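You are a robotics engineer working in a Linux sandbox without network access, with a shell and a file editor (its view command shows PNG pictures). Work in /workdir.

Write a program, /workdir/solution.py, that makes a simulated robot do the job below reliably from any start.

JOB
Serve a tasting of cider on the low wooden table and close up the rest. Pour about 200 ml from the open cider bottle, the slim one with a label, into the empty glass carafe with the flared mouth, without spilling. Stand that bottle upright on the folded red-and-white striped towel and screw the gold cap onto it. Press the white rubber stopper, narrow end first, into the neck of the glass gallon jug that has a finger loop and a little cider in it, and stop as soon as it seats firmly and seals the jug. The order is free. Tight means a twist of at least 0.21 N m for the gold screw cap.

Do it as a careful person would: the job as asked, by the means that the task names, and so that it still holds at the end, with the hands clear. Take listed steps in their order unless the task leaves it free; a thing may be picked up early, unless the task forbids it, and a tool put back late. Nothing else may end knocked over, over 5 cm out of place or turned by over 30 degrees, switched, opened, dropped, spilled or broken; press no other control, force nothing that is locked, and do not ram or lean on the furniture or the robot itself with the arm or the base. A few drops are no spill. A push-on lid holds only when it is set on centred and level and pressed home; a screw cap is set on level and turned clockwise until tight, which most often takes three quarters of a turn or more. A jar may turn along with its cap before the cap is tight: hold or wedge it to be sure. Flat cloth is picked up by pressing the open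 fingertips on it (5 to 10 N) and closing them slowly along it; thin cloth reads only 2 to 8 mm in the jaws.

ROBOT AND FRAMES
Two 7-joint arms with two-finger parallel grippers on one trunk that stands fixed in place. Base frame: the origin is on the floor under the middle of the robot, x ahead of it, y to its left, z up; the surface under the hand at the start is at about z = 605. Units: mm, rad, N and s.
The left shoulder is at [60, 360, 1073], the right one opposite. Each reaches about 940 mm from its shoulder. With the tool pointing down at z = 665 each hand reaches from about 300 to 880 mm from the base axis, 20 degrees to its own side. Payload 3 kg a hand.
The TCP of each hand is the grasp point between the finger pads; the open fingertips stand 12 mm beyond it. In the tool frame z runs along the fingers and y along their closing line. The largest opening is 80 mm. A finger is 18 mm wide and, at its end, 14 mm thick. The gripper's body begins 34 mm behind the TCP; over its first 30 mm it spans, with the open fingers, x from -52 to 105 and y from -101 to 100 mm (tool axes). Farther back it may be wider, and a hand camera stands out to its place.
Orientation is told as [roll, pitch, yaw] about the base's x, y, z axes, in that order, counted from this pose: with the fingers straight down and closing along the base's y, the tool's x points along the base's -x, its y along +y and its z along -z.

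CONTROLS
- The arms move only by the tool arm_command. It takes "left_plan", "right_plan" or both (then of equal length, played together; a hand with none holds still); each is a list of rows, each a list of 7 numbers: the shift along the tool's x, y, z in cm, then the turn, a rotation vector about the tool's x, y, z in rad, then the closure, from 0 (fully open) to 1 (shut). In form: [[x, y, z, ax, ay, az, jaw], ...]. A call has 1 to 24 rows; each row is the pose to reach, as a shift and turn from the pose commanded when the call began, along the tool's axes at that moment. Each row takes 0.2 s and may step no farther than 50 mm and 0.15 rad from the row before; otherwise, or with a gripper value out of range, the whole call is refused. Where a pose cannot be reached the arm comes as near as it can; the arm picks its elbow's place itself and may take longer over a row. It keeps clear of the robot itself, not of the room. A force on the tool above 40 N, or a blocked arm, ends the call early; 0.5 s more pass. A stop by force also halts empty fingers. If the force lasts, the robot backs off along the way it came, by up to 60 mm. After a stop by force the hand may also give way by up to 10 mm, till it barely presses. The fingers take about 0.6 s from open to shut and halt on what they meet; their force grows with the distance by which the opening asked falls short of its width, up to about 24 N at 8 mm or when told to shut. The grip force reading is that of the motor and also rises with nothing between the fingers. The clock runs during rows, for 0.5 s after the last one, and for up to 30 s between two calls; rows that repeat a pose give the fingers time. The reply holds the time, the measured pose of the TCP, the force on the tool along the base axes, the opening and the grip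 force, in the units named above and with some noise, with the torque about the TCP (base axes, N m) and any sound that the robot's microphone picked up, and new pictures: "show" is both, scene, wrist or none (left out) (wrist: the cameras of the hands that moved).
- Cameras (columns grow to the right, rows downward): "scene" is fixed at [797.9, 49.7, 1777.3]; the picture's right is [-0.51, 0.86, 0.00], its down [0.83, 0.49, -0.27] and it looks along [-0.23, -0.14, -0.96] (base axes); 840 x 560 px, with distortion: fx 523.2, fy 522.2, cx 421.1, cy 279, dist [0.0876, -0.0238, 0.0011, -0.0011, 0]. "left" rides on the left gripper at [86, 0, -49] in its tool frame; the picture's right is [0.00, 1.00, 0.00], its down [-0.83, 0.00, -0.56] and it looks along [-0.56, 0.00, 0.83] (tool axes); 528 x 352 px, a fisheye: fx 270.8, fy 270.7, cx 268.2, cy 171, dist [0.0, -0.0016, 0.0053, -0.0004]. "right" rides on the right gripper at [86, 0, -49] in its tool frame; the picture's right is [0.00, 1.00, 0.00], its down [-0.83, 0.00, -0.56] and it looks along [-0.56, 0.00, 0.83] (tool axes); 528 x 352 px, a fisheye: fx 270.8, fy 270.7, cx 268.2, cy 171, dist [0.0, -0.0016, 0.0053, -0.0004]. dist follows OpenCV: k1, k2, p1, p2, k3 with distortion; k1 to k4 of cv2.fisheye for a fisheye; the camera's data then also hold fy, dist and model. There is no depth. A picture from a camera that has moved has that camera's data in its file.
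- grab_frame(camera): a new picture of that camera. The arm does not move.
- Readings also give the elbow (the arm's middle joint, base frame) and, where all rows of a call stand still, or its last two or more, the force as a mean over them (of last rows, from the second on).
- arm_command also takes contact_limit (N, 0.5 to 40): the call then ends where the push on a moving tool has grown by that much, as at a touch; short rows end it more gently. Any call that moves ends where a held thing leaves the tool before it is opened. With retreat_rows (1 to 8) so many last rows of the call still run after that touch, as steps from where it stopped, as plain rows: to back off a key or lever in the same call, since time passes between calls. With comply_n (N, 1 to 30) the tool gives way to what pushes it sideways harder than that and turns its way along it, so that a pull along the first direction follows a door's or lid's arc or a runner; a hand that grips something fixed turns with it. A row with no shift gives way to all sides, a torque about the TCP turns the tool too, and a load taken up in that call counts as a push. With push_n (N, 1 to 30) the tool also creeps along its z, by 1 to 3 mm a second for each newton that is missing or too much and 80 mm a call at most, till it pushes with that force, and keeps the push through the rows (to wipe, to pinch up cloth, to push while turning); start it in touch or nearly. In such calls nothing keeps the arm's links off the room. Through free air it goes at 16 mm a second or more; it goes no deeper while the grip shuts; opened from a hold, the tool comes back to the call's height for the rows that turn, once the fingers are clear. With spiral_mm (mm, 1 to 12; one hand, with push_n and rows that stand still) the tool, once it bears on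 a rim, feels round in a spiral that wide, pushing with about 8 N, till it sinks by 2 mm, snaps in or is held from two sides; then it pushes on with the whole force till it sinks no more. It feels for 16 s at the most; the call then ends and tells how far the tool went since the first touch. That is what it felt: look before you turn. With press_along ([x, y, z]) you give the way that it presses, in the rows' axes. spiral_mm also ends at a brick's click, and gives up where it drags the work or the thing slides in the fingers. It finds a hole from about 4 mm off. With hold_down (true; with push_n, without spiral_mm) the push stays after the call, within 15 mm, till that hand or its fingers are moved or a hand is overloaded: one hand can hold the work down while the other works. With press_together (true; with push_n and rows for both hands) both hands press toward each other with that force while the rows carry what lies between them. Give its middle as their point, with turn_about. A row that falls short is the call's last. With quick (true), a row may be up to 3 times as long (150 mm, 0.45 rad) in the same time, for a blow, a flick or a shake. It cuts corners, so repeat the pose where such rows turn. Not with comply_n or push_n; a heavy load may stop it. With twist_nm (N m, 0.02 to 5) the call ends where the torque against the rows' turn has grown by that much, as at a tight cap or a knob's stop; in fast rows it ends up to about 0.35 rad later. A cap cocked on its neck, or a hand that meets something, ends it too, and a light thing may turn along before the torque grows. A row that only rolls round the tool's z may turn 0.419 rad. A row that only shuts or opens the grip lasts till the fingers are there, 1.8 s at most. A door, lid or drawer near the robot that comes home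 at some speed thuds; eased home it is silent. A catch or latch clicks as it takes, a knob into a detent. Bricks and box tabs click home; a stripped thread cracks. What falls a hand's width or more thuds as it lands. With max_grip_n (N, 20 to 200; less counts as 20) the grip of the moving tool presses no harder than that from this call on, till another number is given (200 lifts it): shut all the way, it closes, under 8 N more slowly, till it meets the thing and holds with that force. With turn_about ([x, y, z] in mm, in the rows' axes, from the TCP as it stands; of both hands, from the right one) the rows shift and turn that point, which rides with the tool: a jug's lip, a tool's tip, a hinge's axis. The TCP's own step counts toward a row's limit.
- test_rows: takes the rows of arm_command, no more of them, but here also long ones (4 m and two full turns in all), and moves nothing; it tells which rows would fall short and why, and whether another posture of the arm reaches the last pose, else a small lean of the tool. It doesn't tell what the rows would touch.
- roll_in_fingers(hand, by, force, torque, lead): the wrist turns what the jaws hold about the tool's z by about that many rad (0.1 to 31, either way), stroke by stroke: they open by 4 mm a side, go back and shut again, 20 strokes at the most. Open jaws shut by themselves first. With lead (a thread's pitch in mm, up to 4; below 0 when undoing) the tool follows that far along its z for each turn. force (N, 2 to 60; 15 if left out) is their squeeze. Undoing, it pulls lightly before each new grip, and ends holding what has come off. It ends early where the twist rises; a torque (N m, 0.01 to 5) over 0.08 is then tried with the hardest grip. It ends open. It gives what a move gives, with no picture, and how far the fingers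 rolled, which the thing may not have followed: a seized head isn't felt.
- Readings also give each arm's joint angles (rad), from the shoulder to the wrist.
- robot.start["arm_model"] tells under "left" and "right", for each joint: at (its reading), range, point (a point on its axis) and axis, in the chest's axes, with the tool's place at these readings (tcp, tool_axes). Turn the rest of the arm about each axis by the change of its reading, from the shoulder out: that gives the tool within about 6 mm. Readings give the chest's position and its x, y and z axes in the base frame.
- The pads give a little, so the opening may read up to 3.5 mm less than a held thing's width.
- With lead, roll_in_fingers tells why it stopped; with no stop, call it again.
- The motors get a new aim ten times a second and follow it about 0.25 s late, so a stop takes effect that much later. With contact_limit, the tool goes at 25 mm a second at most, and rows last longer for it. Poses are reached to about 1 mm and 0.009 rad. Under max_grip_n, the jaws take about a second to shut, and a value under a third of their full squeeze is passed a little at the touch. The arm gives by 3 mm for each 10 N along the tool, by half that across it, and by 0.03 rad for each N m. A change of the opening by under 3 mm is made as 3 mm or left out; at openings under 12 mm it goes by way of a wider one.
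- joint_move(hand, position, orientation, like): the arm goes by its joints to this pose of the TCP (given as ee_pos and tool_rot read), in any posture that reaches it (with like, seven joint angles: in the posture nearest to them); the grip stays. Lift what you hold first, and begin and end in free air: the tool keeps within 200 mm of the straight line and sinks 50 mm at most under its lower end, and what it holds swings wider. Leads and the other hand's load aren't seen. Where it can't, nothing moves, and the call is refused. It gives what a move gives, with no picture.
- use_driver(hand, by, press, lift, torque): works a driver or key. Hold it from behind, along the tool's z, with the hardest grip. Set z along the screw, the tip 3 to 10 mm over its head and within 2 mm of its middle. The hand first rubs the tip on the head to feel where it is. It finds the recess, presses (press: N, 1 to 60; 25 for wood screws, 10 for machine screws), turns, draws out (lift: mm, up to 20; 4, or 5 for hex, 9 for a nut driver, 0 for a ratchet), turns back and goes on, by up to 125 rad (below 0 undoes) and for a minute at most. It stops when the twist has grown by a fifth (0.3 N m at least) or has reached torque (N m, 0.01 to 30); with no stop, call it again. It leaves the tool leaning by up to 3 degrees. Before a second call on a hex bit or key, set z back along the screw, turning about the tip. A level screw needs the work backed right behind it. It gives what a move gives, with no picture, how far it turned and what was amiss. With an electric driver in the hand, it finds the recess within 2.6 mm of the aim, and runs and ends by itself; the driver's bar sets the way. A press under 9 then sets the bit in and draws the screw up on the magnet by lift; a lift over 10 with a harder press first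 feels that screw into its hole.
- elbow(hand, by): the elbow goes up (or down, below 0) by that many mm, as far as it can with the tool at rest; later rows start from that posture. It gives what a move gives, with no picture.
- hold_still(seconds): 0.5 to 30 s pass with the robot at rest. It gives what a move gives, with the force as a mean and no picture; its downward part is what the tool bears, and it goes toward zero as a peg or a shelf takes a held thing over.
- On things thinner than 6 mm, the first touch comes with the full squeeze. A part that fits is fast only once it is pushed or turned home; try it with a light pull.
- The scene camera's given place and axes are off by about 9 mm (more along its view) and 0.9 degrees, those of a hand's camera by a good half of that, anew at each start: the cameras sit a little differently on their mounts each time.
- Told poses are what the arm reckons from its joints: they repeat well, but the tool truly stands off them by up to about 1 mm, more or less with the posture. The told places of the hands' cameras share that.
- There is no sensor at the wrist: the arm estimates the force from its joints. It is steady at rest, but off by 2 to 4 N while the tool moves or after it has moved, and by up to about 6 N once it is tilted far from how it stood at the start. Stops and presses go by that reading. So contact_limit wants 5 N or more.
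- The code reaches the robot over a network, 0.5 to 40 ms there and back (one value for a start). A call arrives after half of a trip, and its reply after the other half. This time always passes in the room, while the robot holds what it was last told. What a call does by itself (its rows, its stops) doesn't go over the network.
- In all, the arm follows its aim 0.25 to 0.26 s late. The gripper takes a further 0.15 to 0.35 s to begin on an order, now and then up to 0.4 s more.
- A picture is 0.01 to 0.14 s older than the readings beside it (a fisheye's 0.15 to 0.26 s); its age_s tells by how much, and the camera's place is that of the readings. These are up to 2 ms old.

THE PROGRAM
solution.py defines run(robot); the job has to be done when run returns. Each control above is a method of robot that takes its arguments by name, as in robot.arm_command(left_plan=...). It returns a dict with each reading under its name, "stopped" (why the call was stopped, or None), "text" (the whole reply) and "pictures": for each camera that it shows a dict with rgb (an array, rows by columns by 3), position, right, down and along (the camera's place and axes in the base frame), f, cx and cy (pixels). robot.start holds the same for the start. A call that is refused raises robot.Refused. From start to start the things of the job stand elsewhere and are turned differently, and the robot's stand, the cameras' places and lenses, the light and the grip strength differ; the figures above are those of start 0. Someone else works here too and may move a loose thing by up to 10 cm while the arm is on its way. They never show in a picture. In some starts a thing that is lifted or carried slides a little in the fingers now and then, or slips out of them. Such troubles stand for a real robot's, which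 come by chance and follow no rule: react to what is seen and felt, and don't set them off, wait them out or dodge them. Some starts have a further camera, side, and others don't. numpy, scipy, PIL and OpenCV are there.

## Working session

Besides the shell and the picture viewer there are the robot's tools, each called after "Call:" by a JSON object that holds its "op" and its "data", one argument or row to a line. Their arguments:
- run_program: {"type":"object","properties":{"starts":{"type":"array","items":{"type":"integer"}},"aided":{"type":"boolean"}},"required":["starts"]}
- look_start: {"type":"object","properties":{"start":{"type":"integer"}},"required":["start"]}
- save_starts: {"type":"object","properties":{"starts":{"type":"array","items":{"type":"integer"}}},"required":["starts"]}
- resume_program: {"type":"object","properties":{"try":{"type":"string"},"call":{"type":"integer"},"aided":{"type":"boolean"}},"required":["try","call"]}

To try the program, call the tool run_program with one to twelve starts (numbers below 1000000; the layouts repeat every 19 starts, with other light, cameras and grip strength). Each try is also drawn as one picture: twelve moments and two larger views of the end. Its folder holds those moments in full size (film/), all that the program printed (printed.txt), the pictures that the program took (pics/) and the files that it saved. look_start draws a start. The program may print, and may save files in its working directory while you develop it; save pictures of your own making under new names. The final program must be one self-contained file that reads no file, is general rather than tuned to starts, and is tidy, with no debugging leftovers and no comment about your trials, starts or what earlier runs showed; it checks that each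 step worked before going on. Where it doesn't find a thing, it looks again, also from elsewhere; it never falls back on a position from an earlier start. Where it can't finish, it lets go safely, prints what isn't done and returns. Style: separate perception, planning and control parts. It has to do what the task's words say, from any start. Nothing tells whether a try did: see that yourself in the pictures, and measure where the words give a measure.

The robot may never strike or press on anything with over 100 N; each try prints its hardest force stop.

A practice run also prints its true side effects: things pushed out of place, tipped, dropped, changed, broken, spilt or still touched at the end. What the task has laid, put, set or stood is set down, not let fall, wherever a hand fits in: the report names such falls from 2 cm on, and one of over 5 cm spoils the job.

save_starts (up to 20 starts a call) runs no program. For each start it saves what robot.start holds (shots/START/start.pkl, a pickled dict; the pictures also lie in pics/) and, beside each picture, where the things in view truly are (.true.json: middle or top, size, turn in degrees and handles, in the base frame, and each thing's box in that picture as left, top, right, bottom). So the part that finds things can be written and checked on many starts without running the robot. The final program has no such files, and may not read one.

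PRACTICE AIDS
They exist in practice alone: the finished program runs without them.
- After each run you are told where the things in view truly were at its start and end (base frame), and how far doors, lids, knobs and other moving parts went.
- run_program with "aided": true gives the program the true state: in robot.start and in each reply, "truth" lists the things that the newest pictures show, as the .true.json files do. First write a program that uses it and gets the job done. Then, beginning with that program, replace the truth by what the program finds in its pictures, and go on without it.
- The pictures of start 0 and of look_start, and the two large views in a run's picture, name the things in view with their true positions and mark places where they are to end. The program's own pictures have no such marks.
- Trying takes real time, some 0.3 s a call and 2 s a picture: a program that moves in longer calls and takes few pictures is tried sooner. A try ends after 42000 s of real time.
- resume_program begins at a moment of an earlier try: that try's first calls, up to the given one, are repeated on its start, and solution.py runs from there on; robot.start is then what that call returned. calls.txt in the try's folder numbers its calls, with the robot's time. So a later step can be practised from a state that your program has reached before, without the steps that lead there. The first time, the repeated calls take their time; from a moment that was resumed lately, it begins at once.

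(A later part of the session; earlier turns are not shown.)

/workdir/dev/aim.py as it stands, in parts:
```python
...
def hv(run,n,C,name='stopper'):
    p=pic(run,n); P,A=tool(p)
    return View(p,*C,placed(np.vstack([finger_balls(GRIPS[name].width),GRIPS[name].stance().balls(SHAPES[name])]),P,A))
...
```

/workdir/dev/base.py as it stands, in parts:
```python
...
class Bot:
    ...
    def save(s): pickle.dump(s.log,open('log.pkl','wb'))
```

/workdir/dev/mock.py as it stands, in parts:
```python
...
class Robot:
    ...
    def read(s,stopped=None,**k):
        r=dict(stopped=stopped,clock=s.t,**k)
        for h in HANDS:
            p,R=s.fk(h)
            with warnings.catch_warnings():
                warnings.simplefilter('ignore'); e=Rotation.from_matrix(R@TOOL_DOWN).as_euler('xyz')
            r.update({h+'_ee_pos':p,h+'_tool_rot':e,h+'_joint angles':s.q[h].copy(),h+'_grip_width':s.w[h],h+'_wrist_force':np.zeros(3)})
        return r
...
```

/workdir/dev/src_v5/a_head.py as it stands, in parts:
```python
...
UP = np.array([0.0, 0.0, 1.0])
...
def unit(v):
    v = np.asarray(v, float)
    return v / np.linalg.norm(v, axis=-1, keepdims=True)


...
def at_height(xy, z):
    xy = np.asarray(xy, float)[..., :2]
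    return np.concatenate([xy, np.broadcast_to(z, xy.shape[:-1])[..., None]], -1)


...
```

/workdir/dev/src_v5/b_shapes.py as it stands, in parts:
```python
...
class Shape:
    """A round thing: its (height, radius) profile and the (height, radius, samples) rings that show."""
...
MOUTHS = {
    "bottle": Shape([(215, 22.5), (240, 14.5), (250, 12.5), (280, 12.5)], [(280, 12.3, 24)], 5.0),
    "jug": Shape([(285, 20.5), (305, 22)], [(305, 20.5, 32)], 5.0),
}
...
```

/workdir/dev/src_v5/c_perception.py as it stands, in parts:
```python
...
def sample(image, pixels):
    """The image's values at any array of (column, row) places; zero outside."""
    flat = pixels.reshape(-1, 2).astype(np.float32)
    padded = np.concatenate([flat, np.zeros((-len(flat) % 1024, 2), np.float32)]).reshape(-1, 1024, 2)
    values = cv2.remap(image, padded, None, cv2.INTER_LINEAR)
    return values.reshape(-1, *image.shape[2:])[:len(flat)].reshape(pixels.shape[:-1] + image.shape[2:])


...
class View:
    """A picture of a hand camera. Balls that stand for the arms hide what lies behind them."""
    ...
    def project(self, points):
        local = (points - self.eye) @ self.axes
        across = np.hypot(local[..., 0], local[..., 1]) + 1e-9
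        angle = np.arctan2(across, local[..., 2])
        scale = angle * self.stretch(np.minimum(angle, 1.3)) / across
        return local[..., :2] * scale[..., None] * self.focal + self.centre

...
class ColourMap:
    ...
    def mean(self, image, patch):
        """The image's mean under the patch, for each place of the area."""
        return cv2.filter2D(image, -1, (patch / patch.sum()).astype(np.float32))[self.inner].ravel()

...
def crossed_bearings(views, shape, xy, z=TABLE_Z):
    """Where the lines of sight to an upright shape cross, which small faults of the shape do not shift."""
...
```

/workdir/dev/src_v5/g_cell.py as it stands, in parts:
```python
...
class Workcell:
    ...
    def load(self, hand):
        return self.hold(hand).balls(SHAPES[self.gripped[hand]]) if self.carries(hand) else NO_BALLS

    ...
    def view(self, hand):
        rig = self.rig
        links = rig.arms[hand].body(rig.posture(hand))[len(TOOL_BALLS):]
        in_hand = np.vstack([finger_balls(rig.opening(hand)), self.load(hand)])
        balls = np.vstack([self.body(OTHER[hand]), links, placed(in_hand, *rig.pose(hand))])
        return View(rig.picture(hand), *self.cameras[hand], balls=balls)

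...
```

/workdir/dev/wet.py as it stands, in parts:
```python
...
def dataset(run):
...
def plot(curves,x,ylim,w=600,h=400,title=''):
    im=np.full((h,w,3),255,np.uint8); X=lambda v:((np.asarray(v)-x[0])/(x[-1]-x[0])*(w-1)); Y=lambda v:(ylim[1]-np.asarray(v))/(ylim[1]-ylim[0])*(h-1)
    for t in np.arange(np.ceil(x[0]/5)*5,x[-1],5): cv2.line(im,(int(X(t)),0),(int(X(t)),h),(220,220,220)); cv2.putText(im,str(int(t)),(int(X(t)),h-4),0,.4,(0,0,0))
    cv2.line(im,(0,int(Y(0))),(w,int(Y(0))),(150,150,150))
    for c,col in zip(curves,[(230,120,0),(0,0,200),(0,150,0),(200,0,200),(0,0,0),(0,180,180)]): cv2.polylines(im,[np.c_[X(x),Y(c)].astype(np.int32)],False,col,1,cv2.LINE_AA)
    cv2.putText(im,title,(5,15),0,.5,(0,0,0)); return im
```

View /tmp/m.png

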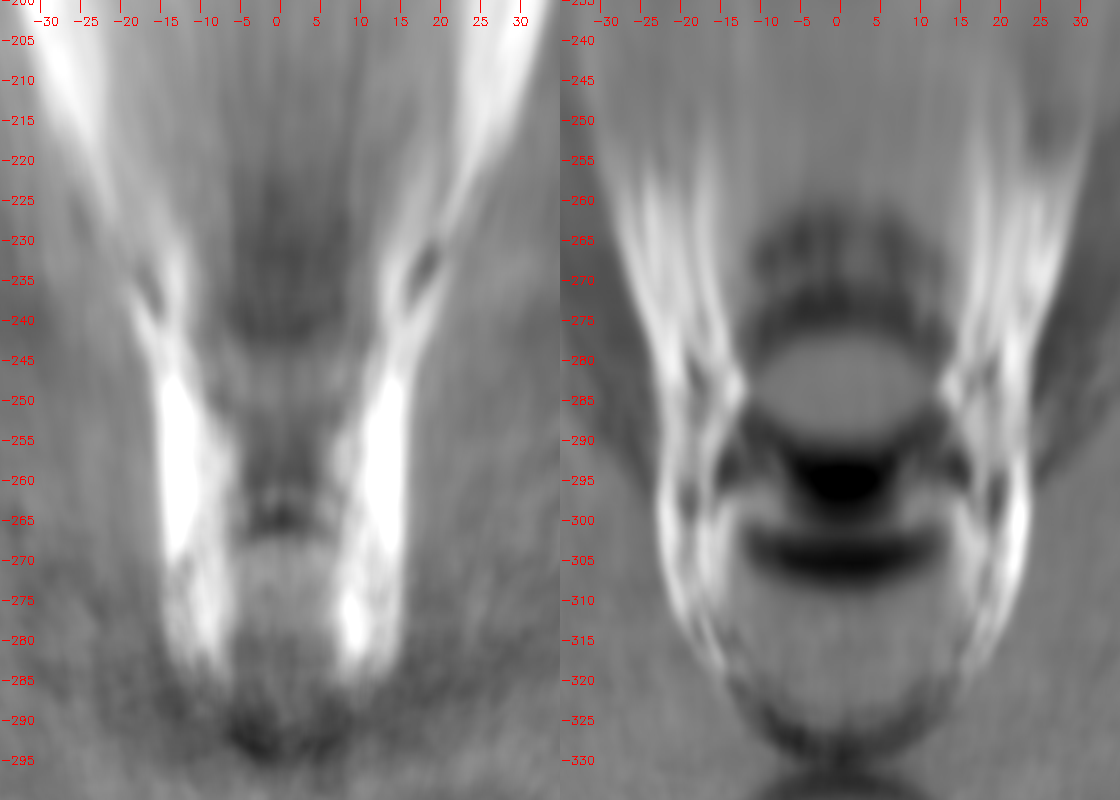

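```bash
cd /workdir && cat > /tmp/w.py <<'EOF'
exec(open('/workdir/dev/aim.py').read().split("if __name__")[0])
D=pickle.load(open('dev/mouths.pkl','rb'))
for d in D: d['views']=[View(p,*c,b) for p,c,b in d['looks']]
V310=[hv('035_start310',n+'_right',dataset('035_start310')['cal'],'cap') for n in('255','259')]
_om=outline_match
def outline_match(views,shape,feet,*a):
    if not isinstance(shape,list): return _om(views,shape,feet,*a)
    r=[_om(views,s,feet,*a) for w,s in shape]; return sum(w*x[0] for (w,s),x in zip(shape,r)),r[0][1]
def test(ves,model,tag):
    E=[];S=[];E2=[]
    for d in D:
        if d['ves']!=ves: continue
        s=crossed_bearings(d['views'],model,d['xy'],d['z']); S.append(s.score)
        if d['z']<606: E.append((d['A'].T@np.r_[s.xy-d['true'][:2],0])[:2])
    E=np.array(E); x=crossed_bearings(V310,model,np.array([594.5,117]),618.).xy if ves=='bottle' else ''
    print(ves,tag,len(E),'mean',E.mean(0),'sd',E.std(0),'max',np.linalg.norm(E,axis=1).max().round(1),'score',np.min(S).round(2),np.mean(S).round(2),x,flush=True)
def neck(r,ring=True,lo=215,sp=5.):
    prof=[(215,r+10),(240,r+2),(250,r),(280,r)]; prof=[p for p in prof if p[0]>=lo]
    return Shape(prof,[(280,r-.2,24)] if ring else [],sp)
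if __name__=='__main__':
  test('bottle',MOUTHS['bottle'],'old')
  for r in(13.5,14,14.5):
    test('bottle',neck(r),f'r{r}')
    test('bottle',neck(r,lo=250,sp=2.5),f'short r{r}')
    test('bottle',[(1,neck(r,lo=250,sp=2.5)),(.5,neck(r-4.5,lo=250,sp=2.5))],f'short+inner r{r}')
    test('bottle',[(1,neck(r,lo=250,sp=2.5)),(-.5,neck(r+3,lo=250,sp=2.5))],f'short-outer r{r}')
    test('bottle',[(1,neck(r,lo=250,sp=2.5)),(.5,neck(r-4.5,lo=250,sp=2.5)),(-.5,neck(r+3,lo=250,sp=2.5))],f'short both r{r}')
  test('jug',MOUTHS['jug'],'old')
  for dr in(.5,1,1.5):
    test('jug',Shape([(285,20.5+dr),(305,22+dr)],[(305,20.5+dr,32)],5.),f'+{dr}')
    test('jug',Shape([(285,20+dr),(305,20.5+dr)],[(305,20.5+dr,32)],2.5),f'b+{dr}')
EOF
python3 /tmp/w.py; cp /tmp/w.py dev/mouthfit.py
```

```text
bottle old 32 mean [ 0.4  -0.34] sd [1.07 1.38] max 3.3 score 1.49 1.73 [590.58 117.47]
bottle r13.5 32 mean [ 0.5  -0.17] sd [0.72 1.02] max 3.7 score 1.4 1.73 [589.16 118.09]
bottle short r13.5 32 mean [ 0.45 -0.46] sd [0.75 1.46] max 5.3 score 1.35 1.82 [589.21 117.91]
bottle short+inner r13.5 32 mean [ 0.52 -0.26] sd [0.65 1.08] max 3.9 score 1.83 2.38 [592.31 116.96]
bottle short-outer r13.5 32 mean [ 0.4  -0.39] sd [0.76 1.3 ] max 5.2 score 1.27 1.78 [593.08 116.66]
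bottle short both r13.5 32 mean [ 0.46 -0.13] sd [0.72 0.84] max 2.4 score 1.82 2.35 [593.35 116.74]
bottle r14 32 mean [ 0.47 -0.48] sd [0.9  1.39] max 4.2 score 1.32 1.67 [592.78 116.62]
bottle short r14 32 mean [ 0.31 -0.82] sd [0.91 2.13] max 6.4 score 1.28 1.69 [593.27 116.63]
bottle short+inner r14 32 mean [ 0.16 -0.45] sd [1.22 1.02] max 4.7 score 1.8 2.31 [592.71 116.9 ]
bottle short-outer r14 32 mean [ 0.3  -0.39] sd [0.83 1.19] max 3.6 score 1.26 1.68 [593.35 116.53]
bottle short both r14 32 mean [ 0.24 -0.31] sd [1.19 0.93] max 4.8 score 1.81 2.3 [592.9 117. ]
bottle r14.5 32 mean [ 0.4  -0.04] sd [2.18 1.84] max 6.2 score 1.16 1.54 [589.21 120.38]
bottle short r14.5 32 mean [ 0.05 -1.08] sd [1.78 2.81] max 7.1 score 1.13 1.52 [594.25 118.57]
bottle short+inner r14.5 32 mean [ 0.19 -0.69] sd [1.07 1.53] max 4.0 score 1.72 2.11 [593.63 118.64]
bottle short-outer r14.5 32 mean [ 0.24 -0.94] sd [1.05 2.17] max 7.0 score 1.21 1.5 [593.4  116.97]
bottle short both r14.5 32 mean [ 0.13 -0.63] sd [1.38 1.4 ] max 5.5 score 1.74 2.12 [593.07 117.41]
jug old 35 mean [0.42 0.04] sd [0.73 0.47] max 1.9 score 1.17 1.4 
jug +0.5 35 mean [0.02 0.21] sd [0.71 0.46] max 2.5 score 1.15 1.4 
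jug b+0.5 35 mean [0.15 0.17] sd [0.63 0.53] max 2.2 score 1.37 1.61 
jug +1 35 mean [0.17 0.16] sd [0.56 0.4 ] max 1.8 score 1.16 1.41 
jug b+1 35 mean [0.16 0.19] sd [0.58 0.44] max 2.1 score 1.32 1.61 
jug +1.5 35 mean [0.08 0.2 ] sd [0.69 0.72] max 3.6 score 0.91 1.24 
jug b+1.5 35 mean [0.18 0.19] sd [0.69 0.45] max 2.1 score 1.08 1.4 
```

```bash
cd /workdir && cat > /tmp/w2.py <<'EOF'
exec(open('/workdir/dev/mouthfit.py').read().split("if __name__=='__main__':\n  test")[0])
U=np.arange(-40,40.1,.25)
def profile(view,foot,hs):
    side=unit(np.cross(UP,view.eye-foot)); P=foot+hs[:,None,None]*UP+U[:,None]*side; px=view.project(P)
    down,across=np.moveaxis(unit(view.project(P+.2*UP)-px),-1,0); e=sample(view.edges,px)
    return (e[...,0]*(across**2-down**2)-e[...,1]*2*across*down).mean(0),side
def locate(views,xy,z,hs,tpl):
    for it in range(2):
        rows=[];b=[];sc=[]
        for v in views:
            p,side=profile(v,at_height(xy,z),hs); offs=np.arange(-10,10.1,.25)
            s=np.array([tpl(p,o) for o in offs]); rows.append(side[:2]); b.append(offs[s.argmax()]); sc.append(s.max())
        xy=xy+np.linalg.lstsq(np.array(rows),b,rcond=None)[0]
    return xy,min(sc)
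def T(r,w): return lambda p,o:(np.interp(np.abs(U-o),r,w,left=w[0],right=0)*p).mean()*10
def SYM(R): return lambda p,o:-np.mean(((p-np.interp(2*o-U,U,p))**2)[np.abs(U-o)<R])
def test2(ves,hs,tpl,tag):
    E=[];S=[]
    for d in D:
        if d['ves']!=ves: continue
        xy,s=locate(d['views'],d['xy'],d['z'],hs,tpl); S.append(s)
        if d['z']<606: E.append((d['A'].T@np.r_[xy-d['true'][:2],0])[:2])
    E=np.array(E); x=locate(V310,np.array([594.5,117]),618.,hs,tpl)[0] if ves=='bottle' else ''
    print(ves,tag,len(E),'mean',E.mean(0),'sd',E.std(0),'max',np.linalg.norm(E,axis=1).max().round(1),'score',np.min(S).round(2),np.mean(S).round(2),x,flush=True)
if __name__=='__main__':
  ims=[]
  for ves,hs in(('bottle',np.arange(250,281,1.)),('jug',np.arange(280,308,1.))):
    P=[profile(v,at_height(d['true'],605.),hs)[0] for d in D if d['ves']==ves and d['z']<606 for v in d['views']]
    ims.append(plot([np.mean(P,0),np.std(P,0)],U,(-.6,1),w=800)); ims.append(plot(P[3:40:7],U,(-.6,1),w=800))
    m=np.mean(P,0); m=(m+m[::-1])/2; r=U[U>=0]; m=m[U>=0]; R=22 if ves=='bottle' else 30
    test2(ves,hs,T(r[r<R],m[r<R]-m[r<R].mean()),'learned')
    test2(ves,hs,SYM(R-4),'sym')
  Image.fromarray(np.vstack([np.hstack(ims[:2]),np.hstack(ims[2:])])).save('/tmp/m.png')
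  for lo in(245,255,265):
    hs=np.arange(lo,281,1.)
    test2('bottle',hs,T([0,6,8,14,16],[0,0,1,1,0]),f'{lo} box')
    test2('bottle',hs,T([0,6,8,14,16,18,20],[0,0,.5,1,-.7,-.7,0]),f'{lo} box-neg')
    test2('bottle',hs,T([0,11,14,16.5,20],[0,0,1,-1,0]),f'{lo} border')
EOF
python3 /tmp/w2.py
```

```text
bottle learned 32 mean [-0.14 -0.44] sd [1.59 1.02] max 8.0 score 0.12 0.31 [593.24 117.19]
bottle sym 32 mean [6.29 4.66] sd [7.37 6.92] max 21.2 score -0.11 -0.05 [604.08 113.26]
jug learned 35 mean [0.24 0.09] sd [0.53 0.4 ] max 1.8 score 0.29 0.37 
jug sym 35 mean [0.32 0.03] sd [0.64 0.39] max 1.8 score -0.05 -0.03 
bottle 245 box 32 mean [ 0.24 -0.47] sd [2.81 0.96] max 13.0 score 0.52 0.84 [593.15 116.96]
bottle 245 box-neg 32 mean [-0.11 -0.45] sd [1.73 1.2 ] max 8.7 score 0.39 0.62 [593.15 116.96]
bottle 245 border 32 mean [ 0.39 -0.35] sd [0.88 1.21] max 4.2 score 0.1 0.26 [593.62 116.79]
bottle 255 box 32 mean [ 0.71 -0.43] sd [3.62 0.85] max 14.1 score 0.55 0.88 [593.39 116.87]
bottle 255 box-neg 32 mean [-0.03 -0.47] sd [1.62 1.13] max 8.1 score 0.43 0.66 [593.3  116.64]
bottle 255 border 32 mean [ 0.43 -0.49] sd [0.79 1.49] max 5.0 score 0.11 0.27 [593.53 116.55]
bottle 265 box 32 mean [ 0.53 -0.4 ] sd [3.5 0.9] max 13.1 score 0.38 0.84 [593.   117.28]
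bottle 265 box-neg 32 mean [ 0.47 -0.44] sd [3.41 1.27] max 12.3 score 0.41 0.63 [593.3  116.64]
bottle 265 border 32 mean [ 0.11 -0.76] sd [2.   1.83] max 6.5 score 0.14 0.25 [593.77 116.47]
```

View /tmp/m.png

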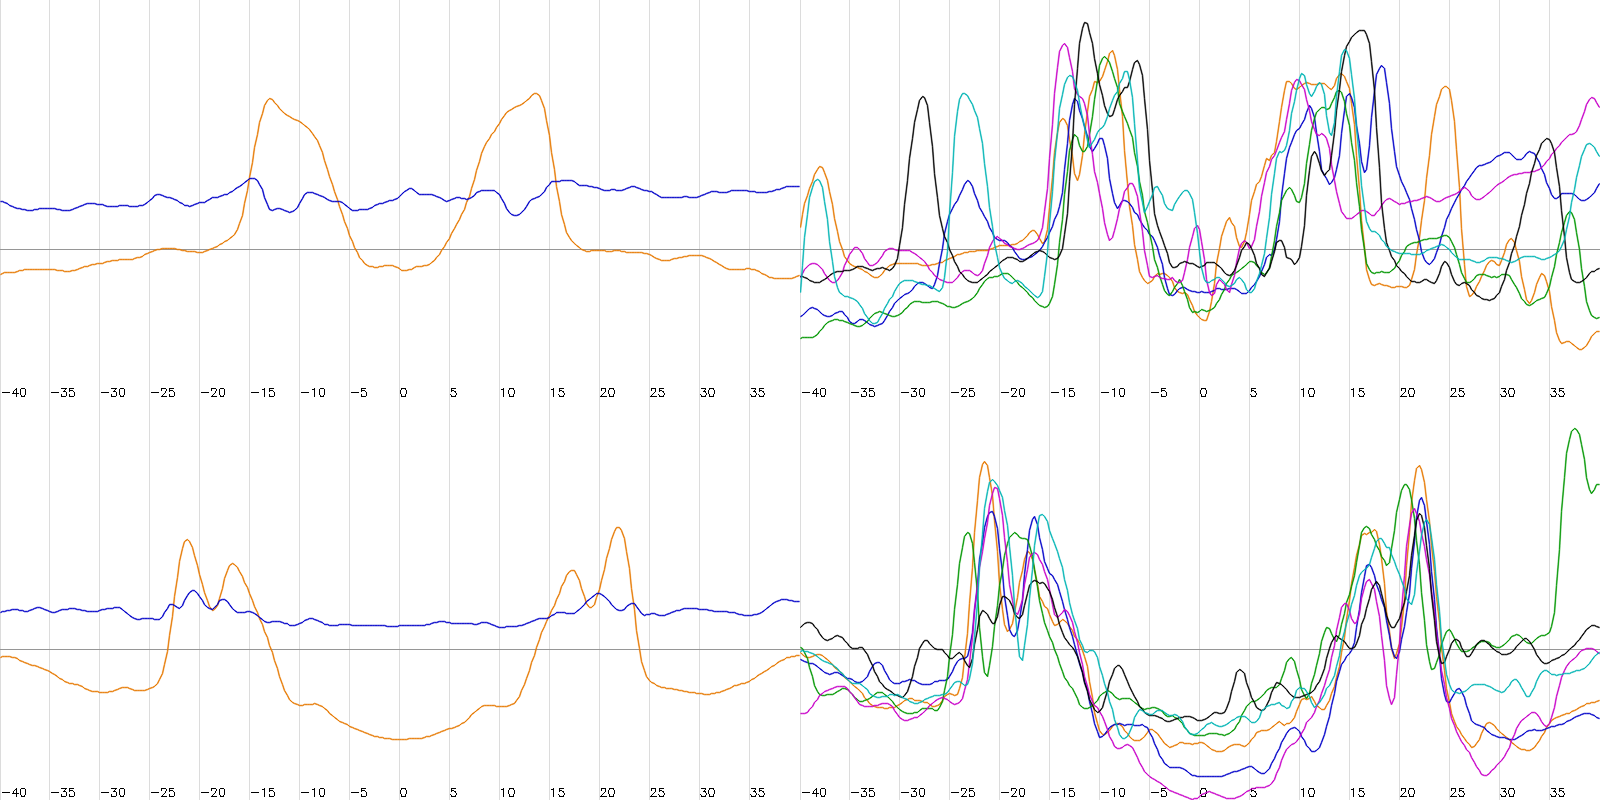

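```bash
cd /workdir; ls; ls src dev; wc -l src/*; cat mk.sh
```

```text
__pycache__
dev
mk.sh
pics
runs
shots
solution.py
src
start0
dev:
P0.pkl
P0_old.pkl
P1.pkl
P1_old.pkl
acc.pkl
aim.py
base.py
cal.pkl
calib.py
cam.py
capviews.pkl
det.pkl
det.py
dry.py
ed.py
ends.py
exp1.py
exp2.py
exp3.py
exp4.py
exp5.py
exp6.py
exp_common.py
fing.pkl
fing.py
flow.npy
hook.py
kin.py
level.py
lib.py
m.png
m2.png
measure.py
mk2.sh
mock.py
mont.py
mouthfit.py
mouths.pkl
offaim.py
plan0.py
scene0.png
scene1.png
scene2.png
scene3.png
scene4.png
shallow.py
sheet.py
solution_019.py
solution_028.py
solution_032.py
solution_v4.py
solution_v5.py
src_019
src_025
src_027
src_028
src_030
src_032
src_v5
st.sh
stick.py
t1.py
t10.py
t11.py
t12.py
t13.py
t14.py
t15.py
t2.py
t3.py
t4.py
t5.py
t6.py
t7.py
t8.py
t9.py
tilt.py
tip.py
u1.py
u2.py
u3.py
u4.py
u5.py
u5b.py
u6.py
u7.py
u8.py
u9.py
v1.py
v2.py
v3.py
v4.py
v5.py
v6.py
v7.py
v8.py
v9.py
w1.py
w2.py
wet.json
wet.py
wet_032_start302.pkl
wet_032_start303.pkl
wet_034_start304.pkl
wet_034_start305.pkl
wet_034_start306.pkl
wet_034_start307.pkl
wet_035_start310.pkl
wet_16.pkl
wt.pkl
x1.py
x2.py
x3.py
x4.py
y1.py
y2.py
y3.py
y4.py
y5.py
y6.py
y7.py
y8.py
y9.py
z1.py
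z10.py
z11.py
z12.py
z13.py
z14.py
z2.py
z3.py
z4.py
z5.py
z6.py
z7.py
z8.py
z9.py

src:
a_head.py
b_shapes.py
c_perception.py
d_plan.py
e_moves.py
f_control.py
g_cell.py
h_job.py
i_pour.py
j_steps.py
  106 src/a_head.py
  112 src/b_shapes.py
  482 src/c_perception.py
  248 src/d_plan.py
  137 src/e_moves.py
  122 src/f_control.py
  267 src/g_cell.py
  266 src/h_job.py
  130 src/i_pour.py
  200 src/j_steps.py
 2070 total
#!/bin/bash
# ./mk.sh            final;  ./mk.sh hook dry   with dev parts appended
cd /workdir
cat src/[a-z]_*.py > solution.py
for p in "$@"; do cat dev/$p.py >> solution.py; done
python3 -m py_compile solution.py && echo built
```

```bash
cd /workdir; cat src/h_job.py
```

```text
# ----------------------------------------------------------------------------------------------
# Handling: the right hand works the closures from above, the left hand the bottle from the side
# ----------------------------------------------------------------------------------------------

CARRY = dict(speed=110.0, spin=0.45)
SEATED_DEPTHS = (5.0, 17.0)       # of a closure's foot under the rim
LEAST_SLIDE = 3.0                 # that is worth making up for
REGRIP_SLIDES = {"stopper": 5.0, "cap": 5.0, "bottle": 18.0}
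CLINGING_LOAD = 6.0               # N; less than the bottle weighs
HANDY_SPOTS = {"left": np.array([540.0, 90.0]), "right": np.array([480.0, -120.0])}      # to set things down at
SPOTS_TRIED = 14


def clear_left_hand(cell):
    if "left" in cell.gripped:
        leave_bottle(cell)
    cell.stand_by("left")


def inspect_closure(cell, name):
    """Come down over the cap or the stopper and see how it rests. Returns that, and the hand's yaw and lean."""
    cell.rise("right")
    planner, (yaws, leans) = cell.planner("right"), combinations(YAWS, LEANS)
    axes = from_above(yaws, leans)

    def over(height):
        return cell.foot(name) + (GRIPS[name].foot[2] + height) * UP

    option = cell.enter(planner, "right", plan_descent(planner, name, (over(0), axes)), 200.0 * (leans != 0))
    cell.review(*cell.free_hands())
    for height in (200, 70):
        cell.rig.go("right", [(over(height), axes[option])], within=4)
        view, = cell.review("right")
        cell.confirm([view], name)
        attitude = closure_attitude(view, name, cell.foot(name))
        cell.places[name] = attitude.middle[:2]
    return attitude, yaws[option], leans[option]


def grip_closure(cell, name, grasp, leeway):
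    cell.rig.go("right", [raised(grasp, 35)], within=0.8)
    if cell.rig.glide("right", [grasp], speed=25, contact_limit=7) or not cell.take_hold("right", name, leeway):
        raise cell.doubt(name, f"the fingers missed the {name}")


def grip_awkward_closure(cell, name, attitude):
    """Grip it with a leaning hand, so as to set it down with more room around it, and upright if it is not."""
    cell.rise("right")
    clear_left_hand(cell)
    planner = cell.planner("right")
    grasps, leans, prices = moving_grasps(attitude)
    option = cell.enter(planner, "right", plan_descent(planner, name, grasps), prices)
    cell.lean = leans[option]
    grip_closure(cell, name, pick([grasps], option)[0], 18.0)


def put_closure_down(cell):
    """Set the held closure down where the hand has the most ways to do so and to take it up again."""
    rig, name = cell.rig, cell.gripped["right"]
    cell.rise("right")
    planner, axes, plans = cell.planner("right"), from_above(YAWS, cell.lean or 0.0), []
    for spot in at_height(cell.free_spots(HANDY_SPOTS["right"], name, 140.0)[:SPOTS_TRIED:2], TABLE_Z + LOWEST_GRASP):
        down, up = (plan_descent(planner, name, (spot, each)) for each in (axes, from_above(YAWS)))
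        plans.append((len(set(down.option)) * len(set(up.option)), down, spot))
    _, choices, spot = max(plans, key=lambda plan: plan[0])
    option = cell.enter(planner, "right", choices, RANDOM.uniform(0, 30, len(YAWS)))
    rig.go("right", [(at_height(spot, TABLE_Z + LIFT), axes[option])], within=4)
    rig.lower("right", TABLE_Z + 8)
    cell.let_go("right")
    cell.places[name] = spot[:2]
    rig.go("right", [raised(rig.pose("right"), LIFT)], within=10, speed=60)


def take_closure(cell, name):
    """Get the cap or the stopper into the hand, upright and well gripped."""
    for _ in range(6):
        if "right" in cell.gripped:
            if cell.lean is None and cell.slides["right"] < REGRIP_SLIDES[name]:
                return
            put_closure_down(cell)
        attitude, yaw, lean = inspect_closure(cell, name)
        if attitude.tilt or lean:
            grip_awkward_closure(cell, name, attitude)
        else:
            cell.lean = None
            grip_closure(cell, name, holding_pose(name, cell.foot(name), yaw), 3.5)
        cell.lift("right")
    raise NoWay(f"the {name} could not be gripped well")


def find_rim(cell, name, vessel, looks):
    """Bring the held closure over the vessel and look at its mouth. Returns the rim's middle and the hand's yaw."""
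    foot = cell.foot(vessel)
    cell.rise("right")
    planner = cell.planner("right")
    choices, above = plan_closing(planner, name, vessel, foot, cell.check_hold("right"), looks)
    option, views = cell.enter(planner, "right", choices), []
    for pose in pick(above, option):
        cell.rig.go("right", [pose], within=4, spin=0.7)
        views += cell.review("right")
    mouth = crossed_bearings(views, MOUTHS[vessel], foot[:2], foot[2])
    if mouth.score < FOUND:
        raise cell.doubt(vessel, f"the mouth of the {vessel} was not found")
    return at_height(mouth.xy, foot[2] + SHAPES[vessel].height), YAWS[option]


def feel_for_mouth(rig):
    """Feel around with a closure that bears on a rim; come back if nothing is felt. Returns how far it sank."""
    place, axes = rig.pose("right")
    felt = rig.rows("right", np.zeros((5, 6)), push_n=8, spiral_mm=5)
    sunk = place[2] - rig.pose("right")[0][2]
    if not felt:
        rig.glide("right", [(place - sunk * UP, axes)], speed=10)
    return sunk


def set_on_mouth(cell, name, vessel, looks):
    """Lower the held closure till it rests in or on the vessel's mouth. Returns the rim's height."""
    rig = cell.rig
    rim, yaw = find_rim(cell, name, vessel, looks)
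    hold, (least, most) = cell.check_hold("right"), SEATED_DEPTHS

    def depth():
        cell.check_hold("right")
        return rim[2] - cell.held("right").foot[2]

    rig.go("right", [holding_pose(name, rim + 10 * UP, yaw, hold)], within=0.6, speed=25, contact_limit=7)
    touched = rig.glide("right", [holding_pose(name, rim - (most + 3) * UP, yaw, hold)], speed=7, contact_limit=6)
    reached = depth()
    if touched and reached < least:
        reached = max(feel_for_mouth(rig), depth())
    if not touched or reached > most:
        raise cell.doubt(vessel, f"the {name} went past the mouth of the {vessel}")
    if reached < least:
        raise NoWay(f"the {name} did not find the mouth of the {vessel}")
    return rim[2]


def take_bottle(cell, sequel):
    """Grip the bottle, unless the hand has it already, in a way for which sequel can plan what follows."""
    rig = cell.rig
    if "left" in cell.gripped:
        return
    cell.stand_by("right")
    cell.rise("left")
    planner, carrier = cell.planner("left"), cell.planner("left", lifting="bottle")
    grasps = plan_bottle_grasp(planner, cell.foot("bottle"))
    for first in range(0, min(len(grasps), 48), 8):
        choices = sequel(carrier, grasps.take(slice(first, first + 8)), GRIPS["bottle"].stance())[0]
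        if len(choices):
            break
    else:
        raise NoWay("there is no way to take the bottle")
    cell.enter(planner, "left", choices)
    yaw = yaw_of(rig.pose("left")[1])

    def grasp():
        return holding_pose("bottle", cell.foot("bottle"), yaw)

    for height in (HOVER, 70, 0):
        rig.go("left", [raised(backed_off(grasp()), height)], within=3, speed=100)
        sighting = cell.confirm(cell.review(*HANDS), "bottle")
        if sighting.score > FOUND:
            cell.places["bottle"] = sighting.xy
    rig.go("left", [backed_off(grasp())], within=0.8)
    rig.glide("left", [grasp()], speed=25, contact_limit=7)
    if rig.miss("left", *grasp())[0] > 6 or not cell.take_hold("left", "bottle"):
        rig.glide("left", [backed_off(grasp())], speed=60)
        raise cell.doubt("bottle", "the fingers missed the bottle")


def lower_bottle(cell):
    """Lower the carried bottle till it stands, however far it has slid."""
    floor = floor_under(cell.held("left").foot, cell.places)
    if not cell.rig.lower("left", floor + GRASP_HEIGHT - 25):
        raise Trouble("the bottle found nothing to stand on")
    cell.check_hold("left")
    foot = cell.held("left").foot
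    cell.slides["left"] += foot[2] - floor
    cell.places["bottle"] = foot[:2]


def regrip_bottle(cell):
    """Let the standing bottle settle on its foot, and grip it again at the usual height."""
    rig = cell.rig
    cell.let_go("left")
    place, axes = rig.pose("left")
    usual = at_height(place, cell.foot("bottle")[2] + GRASP_HEIGHT)
    if abs(usual[2] - place[2]) > 4:
        rig.go("left", [(usual, axes)], speed=25)
    if not cell.take_hold("left", "bottle"):
        raise cell.doubt("bottle", "the fingers lost the bottle")


def lift_off(cell):
    """Take the gripped bottle off the table. If it slips on the way up, stand it again and grip it anew."""
    for tries in range(4):
        if cell.lift("left") and (tries > 1 or cell.bottle_slide(cell.view("right")) < REGRIP_SLIDES["bottle"]):
            return
        lower_bottle(cell)
        regrip_bottle(cell)
    raise Trouble("the bottle keeps slipping in the fingers")


def ready_to_carry(cell):
    """Have the gripped bottle at carrying height and the other hand out of its way. Returns a planner for it."""
    cell.stand_by("right")
    if cell.carries("left"):
        cell.lift("left")
    else:
        lift_off(cell)
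    cell.review("right")
    return cell.planner("left")


def carry_bottle(cell, route):
    cell.rig.go("left", route, within=10, **CARRY)
    cell.check_hold("left")


def stand_bottle(cell, route):
    """Carry the bottle along the route and lower it. If that is onto the towel, first see that it is still there."""
    carry_bottle(cell, route)
    if floor_under(cell.held("left").foot, cell.places) > TABLE_Z:
        cell.confirm(cell.review("right"), "towel", FARTHEST_MOVE)
    lower_bottle(cell)


def leave_bottle(cell):
    """Let go of the standing bottle and draw the hand back, once it is sure that the bottle does not come along."""
    rig = cell.rig
    grasp = place, axes = rig.pose("left")
    eased = place - 16 * axes[:, 2] - 9 * UP, axes
    cell.let_go("left")
    for _ in range(3):
        rig.glide("left", [eased], speed=15)
        unloaded = rig.force("left")[2]
        rig.glide("left", [raised(eased, 19)], speed=40)
        if unloaded - rig.force("left")[2] < CLINGING_LOAD:
            break
        rig.glide("left", [grasp], speed=15)
        rig.grip("left", 0.0)
        rig.grip("left", FULL_OPENING)
    rig.go("left", [backed_off(grasp)], within=10, speed=60)
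    cell.rise("left")


def put_bottle_down(cell):
    planner = ready_to_carry(cell)
    spots = at_height(cell.free_spots(cell.held("left").foot, "bottle")[:SPOTS_TRIED], TABLE_Z)
    choices, route, _ = plan_standing(planner, planner.staying(), spots, cell.hold("left"), leaving=True)
    if not len(choices):
        raise NoWay("there is no place to put the bottle down")
    stand_bottle(cell, pick(route, choices.option[0]))


def empty_hands(cell):
    """Set down whatever the hands hold, and let go of it."""
    if "right" in cell.gripped:
        put_closure_down(cell)
    if cell.carries("left"):
        put_bottle_down(cell)
    if "left" in cell.gripped:
        leave_bottle(cell)
```

```bash
cd /workdir; cat src/j_steps.py
```

```text
# ----------------------------------------------------------------------------------------------
# The steps of the job
# ----------------------------------------------------------------------------------------------

ATTEMPTS = 8
STOPPER_PROUD = 22.0      # of its top over the rim, when it lies loosely in the neck
FIRMEST_PRESS = 34.0
CAP_DEPTH = 10.0          # of its foot under the rim, when it rests on the thread
TIGHTENING = ((7.5, 0.3), (2.5, 0.27), (2.5, 0.24))       # (turn, twist) to try; each is over the 0.21 N m asked
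LEAST_TURN = 2.0          # a cap that jams before this sits askew


def press_stopper(cell, rim):
    """Press on the stopper with the shut fingertips, a millimetre at a time, till it snaps into its seat."""
    rig = cell.rig
    place, axes = rig.pose("right")
    top = at_height(place, rim + STOPPER_PROUD + FINGERTIPS), from_above(yaw_of(axes))
    rig.go("right", [raised(top, 15)])
    rig.grip("right", 0.0)
    felt = rig.glide("right", [raised(top, -10)], speed=7, contact_limit=5)
    for _ in range(40):
        if not felt or "snap" in rig.sounds or rig.force("right")[2] > FIRMEST_PRESS:
            break
        rig.rows("right", [[0, 0, 1, 0, 0, 0]])
    rig.go("right", [raised(top, 15)], within=10)
    rig.grip("right", FULL_OPENING)
    if not felt:
        raise cell.doubt("stopper", "the stopper was not felt in the neck")


def stopper_jug(cell):
    rig = cell.rig
    cell.stand_by("left")
    take_closure(cell, "stopper")
    rig.sounds = ""
    rim = set_on_mouth(cell, "stopper", "jug", 3)
    middle = cell.held("right").foot
    cell.let_go("right")
    rig.go("right", [holding_pose("stopper", at_height(middle, rim + 15), yaw_of(rig.pose("right")[1]))])
    for _ in range(2):
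        if "snap" not in rig.sounds:
            press_stopper(cell, rim)
    if "snap" not in rig.sounds:
        raise Hopeless("the stopper was pressed firmly but not heard to seat")


def access_for_capping(cell, foot, left_arm=NO_BALLS):
    """How well the right hand gets at the mouth of the bottle and at the cap, past the balls of the left arm.

    0 if the mouth is out of reach, 1 if both are within reach, and else the more the farther off the cap lies.
    """
    planner = cell.planner("right", other_balls=left_arm)
    planner.places = [entry for entry in planner.places if entry[0] != "bottle"] + [("bottle", foot)]
    if not len(plan_closing(planner, "cap", "bottle", foot, None, 2)[0]):
        return 0.0
    if "right" in cell.gripped or len(plan_descent(planner, "cap", holding_pose("cap", cell.foot("cap"), YAWS))):
        return 1.0
    return min(np.linalg.norm(cell.foot("cap") - foot) / 500, 0.9)


def capping_spots(cell):
    """The handiest places, on the towel or the bare table, at which the right hand can reach the bottle's mouth."""
    free = list(at_height(cell.free_spots(HANDY_SPOTS["left"], "bottle"), TABLE_Z))
    if "towel" in cell.places:
        free.insert(0, cell.foot("towel"))
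    spots = list(islice((spot for spot in free if access_for_capping(cell, spot)), SPOTS_TRIED))
    if not spots:
        raise NoWay("the right hand reaches no free place to cap the bottle")
    return spots


def stand_for_capping(cell):
    """Stand the bottle, still gripped, where it can be capped. Returns whether the cap can be fetched meanwhile."""
    spots = capping_spots(cell)

    def plan(planner, choices, hold):
        return plan_standing(planner, choices.take(slice(0, 3)), spots, hold, ("towel",))

    take_bottle(cell, plan)
    if not cell.carries("left") and access_for_capping(cell, cell.foot("bottle"), cell.body("left")) == 1:
        return True
    planner = ready_to_carry(cell)
    choices, route, feet = plan(planner, planner.staying(), cell.hold("left"))
    choices, accesses = planner.ranked(choices, np.linalg.norm(feet[:, :2] - HANDY_SPOTS["left"], axis=1) / 10), []
    for option, posture in zip(choices.option, choices.last):
        accesses.append(access_for_capping(cell, feet[option], planner.arm.body(posture)))
        if accesses[-1] == 1:
            break
    if not any(accesses):
        raise NoWay("there is no place to cap the bottle")
    stand_bottle(cell, pick(route, choices.option[np.argmax(accesses)]))
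    regrip_bottle(cell)
    return 1 in accesses


def square_cap(cell, rim):
    """If the cap has slid or tipped in the fingers, square it on the mouth by gripping it anew from two sides."""
    rig = cell.rig
    seat, yaw = at_height(cell.held("right").foot, rim - CAP_DEPTH), yaw_of(rig.pose("right")[1])
    if rig.miss("right", *holding_pose("cap", seat, yaw))[0] > LEAST_SLIDE:
        for across in (np.pi / 2, 0.0):
            rig.grip("right", GRIPS["cap"].width + 20)
            rig.go("right", [holding_pose("cap", seat, yaw + across)], within=1.0)
            rig.grip("right", 0.0)
        cell.check_hold("right")


def screw_tight(cell):
    """Turn the cap that rests on the mouth till it is tight; take it off again if it jams askew."""
    rig, turned = cell.rig, 0.0
    for angle, twist in TIGHTENING:
        stopped = rig.call("roll_in_fingers", hand="right", by=angle, force=20, torque=twist, lead=3)
        turned += rig.readings["fingers rolled"]
        if stopped:
            break
    if stopped and turned < LEAST_TURN:
        rig.call("roll_in_fingers", hand="right", by=-turned - 1.5, force=40, lead=-3)
        rig.grip("right", 0.0)
        raise Trouble("the cap jammed before it was home")
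    cell.let_go("right")
    if "torque" not in (stopped or ""):
        raise Hopeless("the cap did not come tight")


def cap_bottle(cell):
    if not stand_for_capping(cell):
        clear_left_hand(cell)
    take_closure(cell, "cap")
    if "left" not in cell.gripped:
        stand_for_capping(cell)
    rim = set_on_mouth(cell, "cap", "bottle", 2)
    square_cap(cell, rim)
    screw_tight(cell)


def stand_on_towel(cell):
    def plan(planner, choices, hold):
        return plan_standing(planner, choices, [cell.foot("towel")], hold, ("towel",), leaving=True)

    def on_towel():
        return "bottle" in cell.places and np.linalg.norm(cell.places["bottle"] - cell.place("towel")) < 25

    if not on_towel():
        take_bottle(cell, plan)
        planner = ready_to_carry(cell)
        choices, route, _ = plan(planner, planner.staying(), cell.hold("left"))
        if not len(choices):
            raise NoWay("there is no way to take the bottle to the towel")
        stand_bottle(cell, pick(route, choices.option[0]))
    clear_left_hand(cell)
    views = cell.review(*HANDS)
    cell.confirm(views, "bottle")
    cell.confirm(views, "towel", FARTHEST_MOVE)


def withdraw(cell):
    empty_hands(cell)
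    for hand in HANDS[::-1]:
        cell.stand_by(hand)


def attempt(cell, step):
    """Run a step, starting it afresh after any trouble. Returns the last trouble if it never worked."""
    trouble = None
    cell.steady.clear()
    for _ in range(ATTEMPTS):
        try:
            cell.regroup()
            if isinstance(trouble, NoWay):
                empty_hands(cell)
            step(cell)
            return None
        except Hopeless as final:
            return final
        except Trouble as latest:
            trouble = latest
            print(f"Starting afresh: {trouble}.")
    return trouble


def run(robot):
    cell = Workcell(robot)
    trouble = attempt(cell, Workcell.survey)
    if trouble:
        print(f"Not done: the whole job, as {trouble}.")
        return
    agenda = [("sealing the jug", stopper_jug), ("serving the tasting", Pour(cell).serve),
              ("capping the bottle", cap_bottle), ("standing the bottle on the towel", stand_on_towel),
              ("taking the hands clear", withdraw)]
    while agenda:
        aim, step = agenda.pop(0)
        trouble = attempt(cell, step)
        if not trouble:
            continue
        attempt(cell, empty_hands)
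        if step is stopper_jug and len(agenda) > 1 and not isinstance(trouble, Hopeless):
            print("Sealing the jug is put off till the bottle is out of the way.")
            agenda.insert(-1, (aim, step))
        else:
            print(f"Not done: {aim}, as {trouble}.")
```

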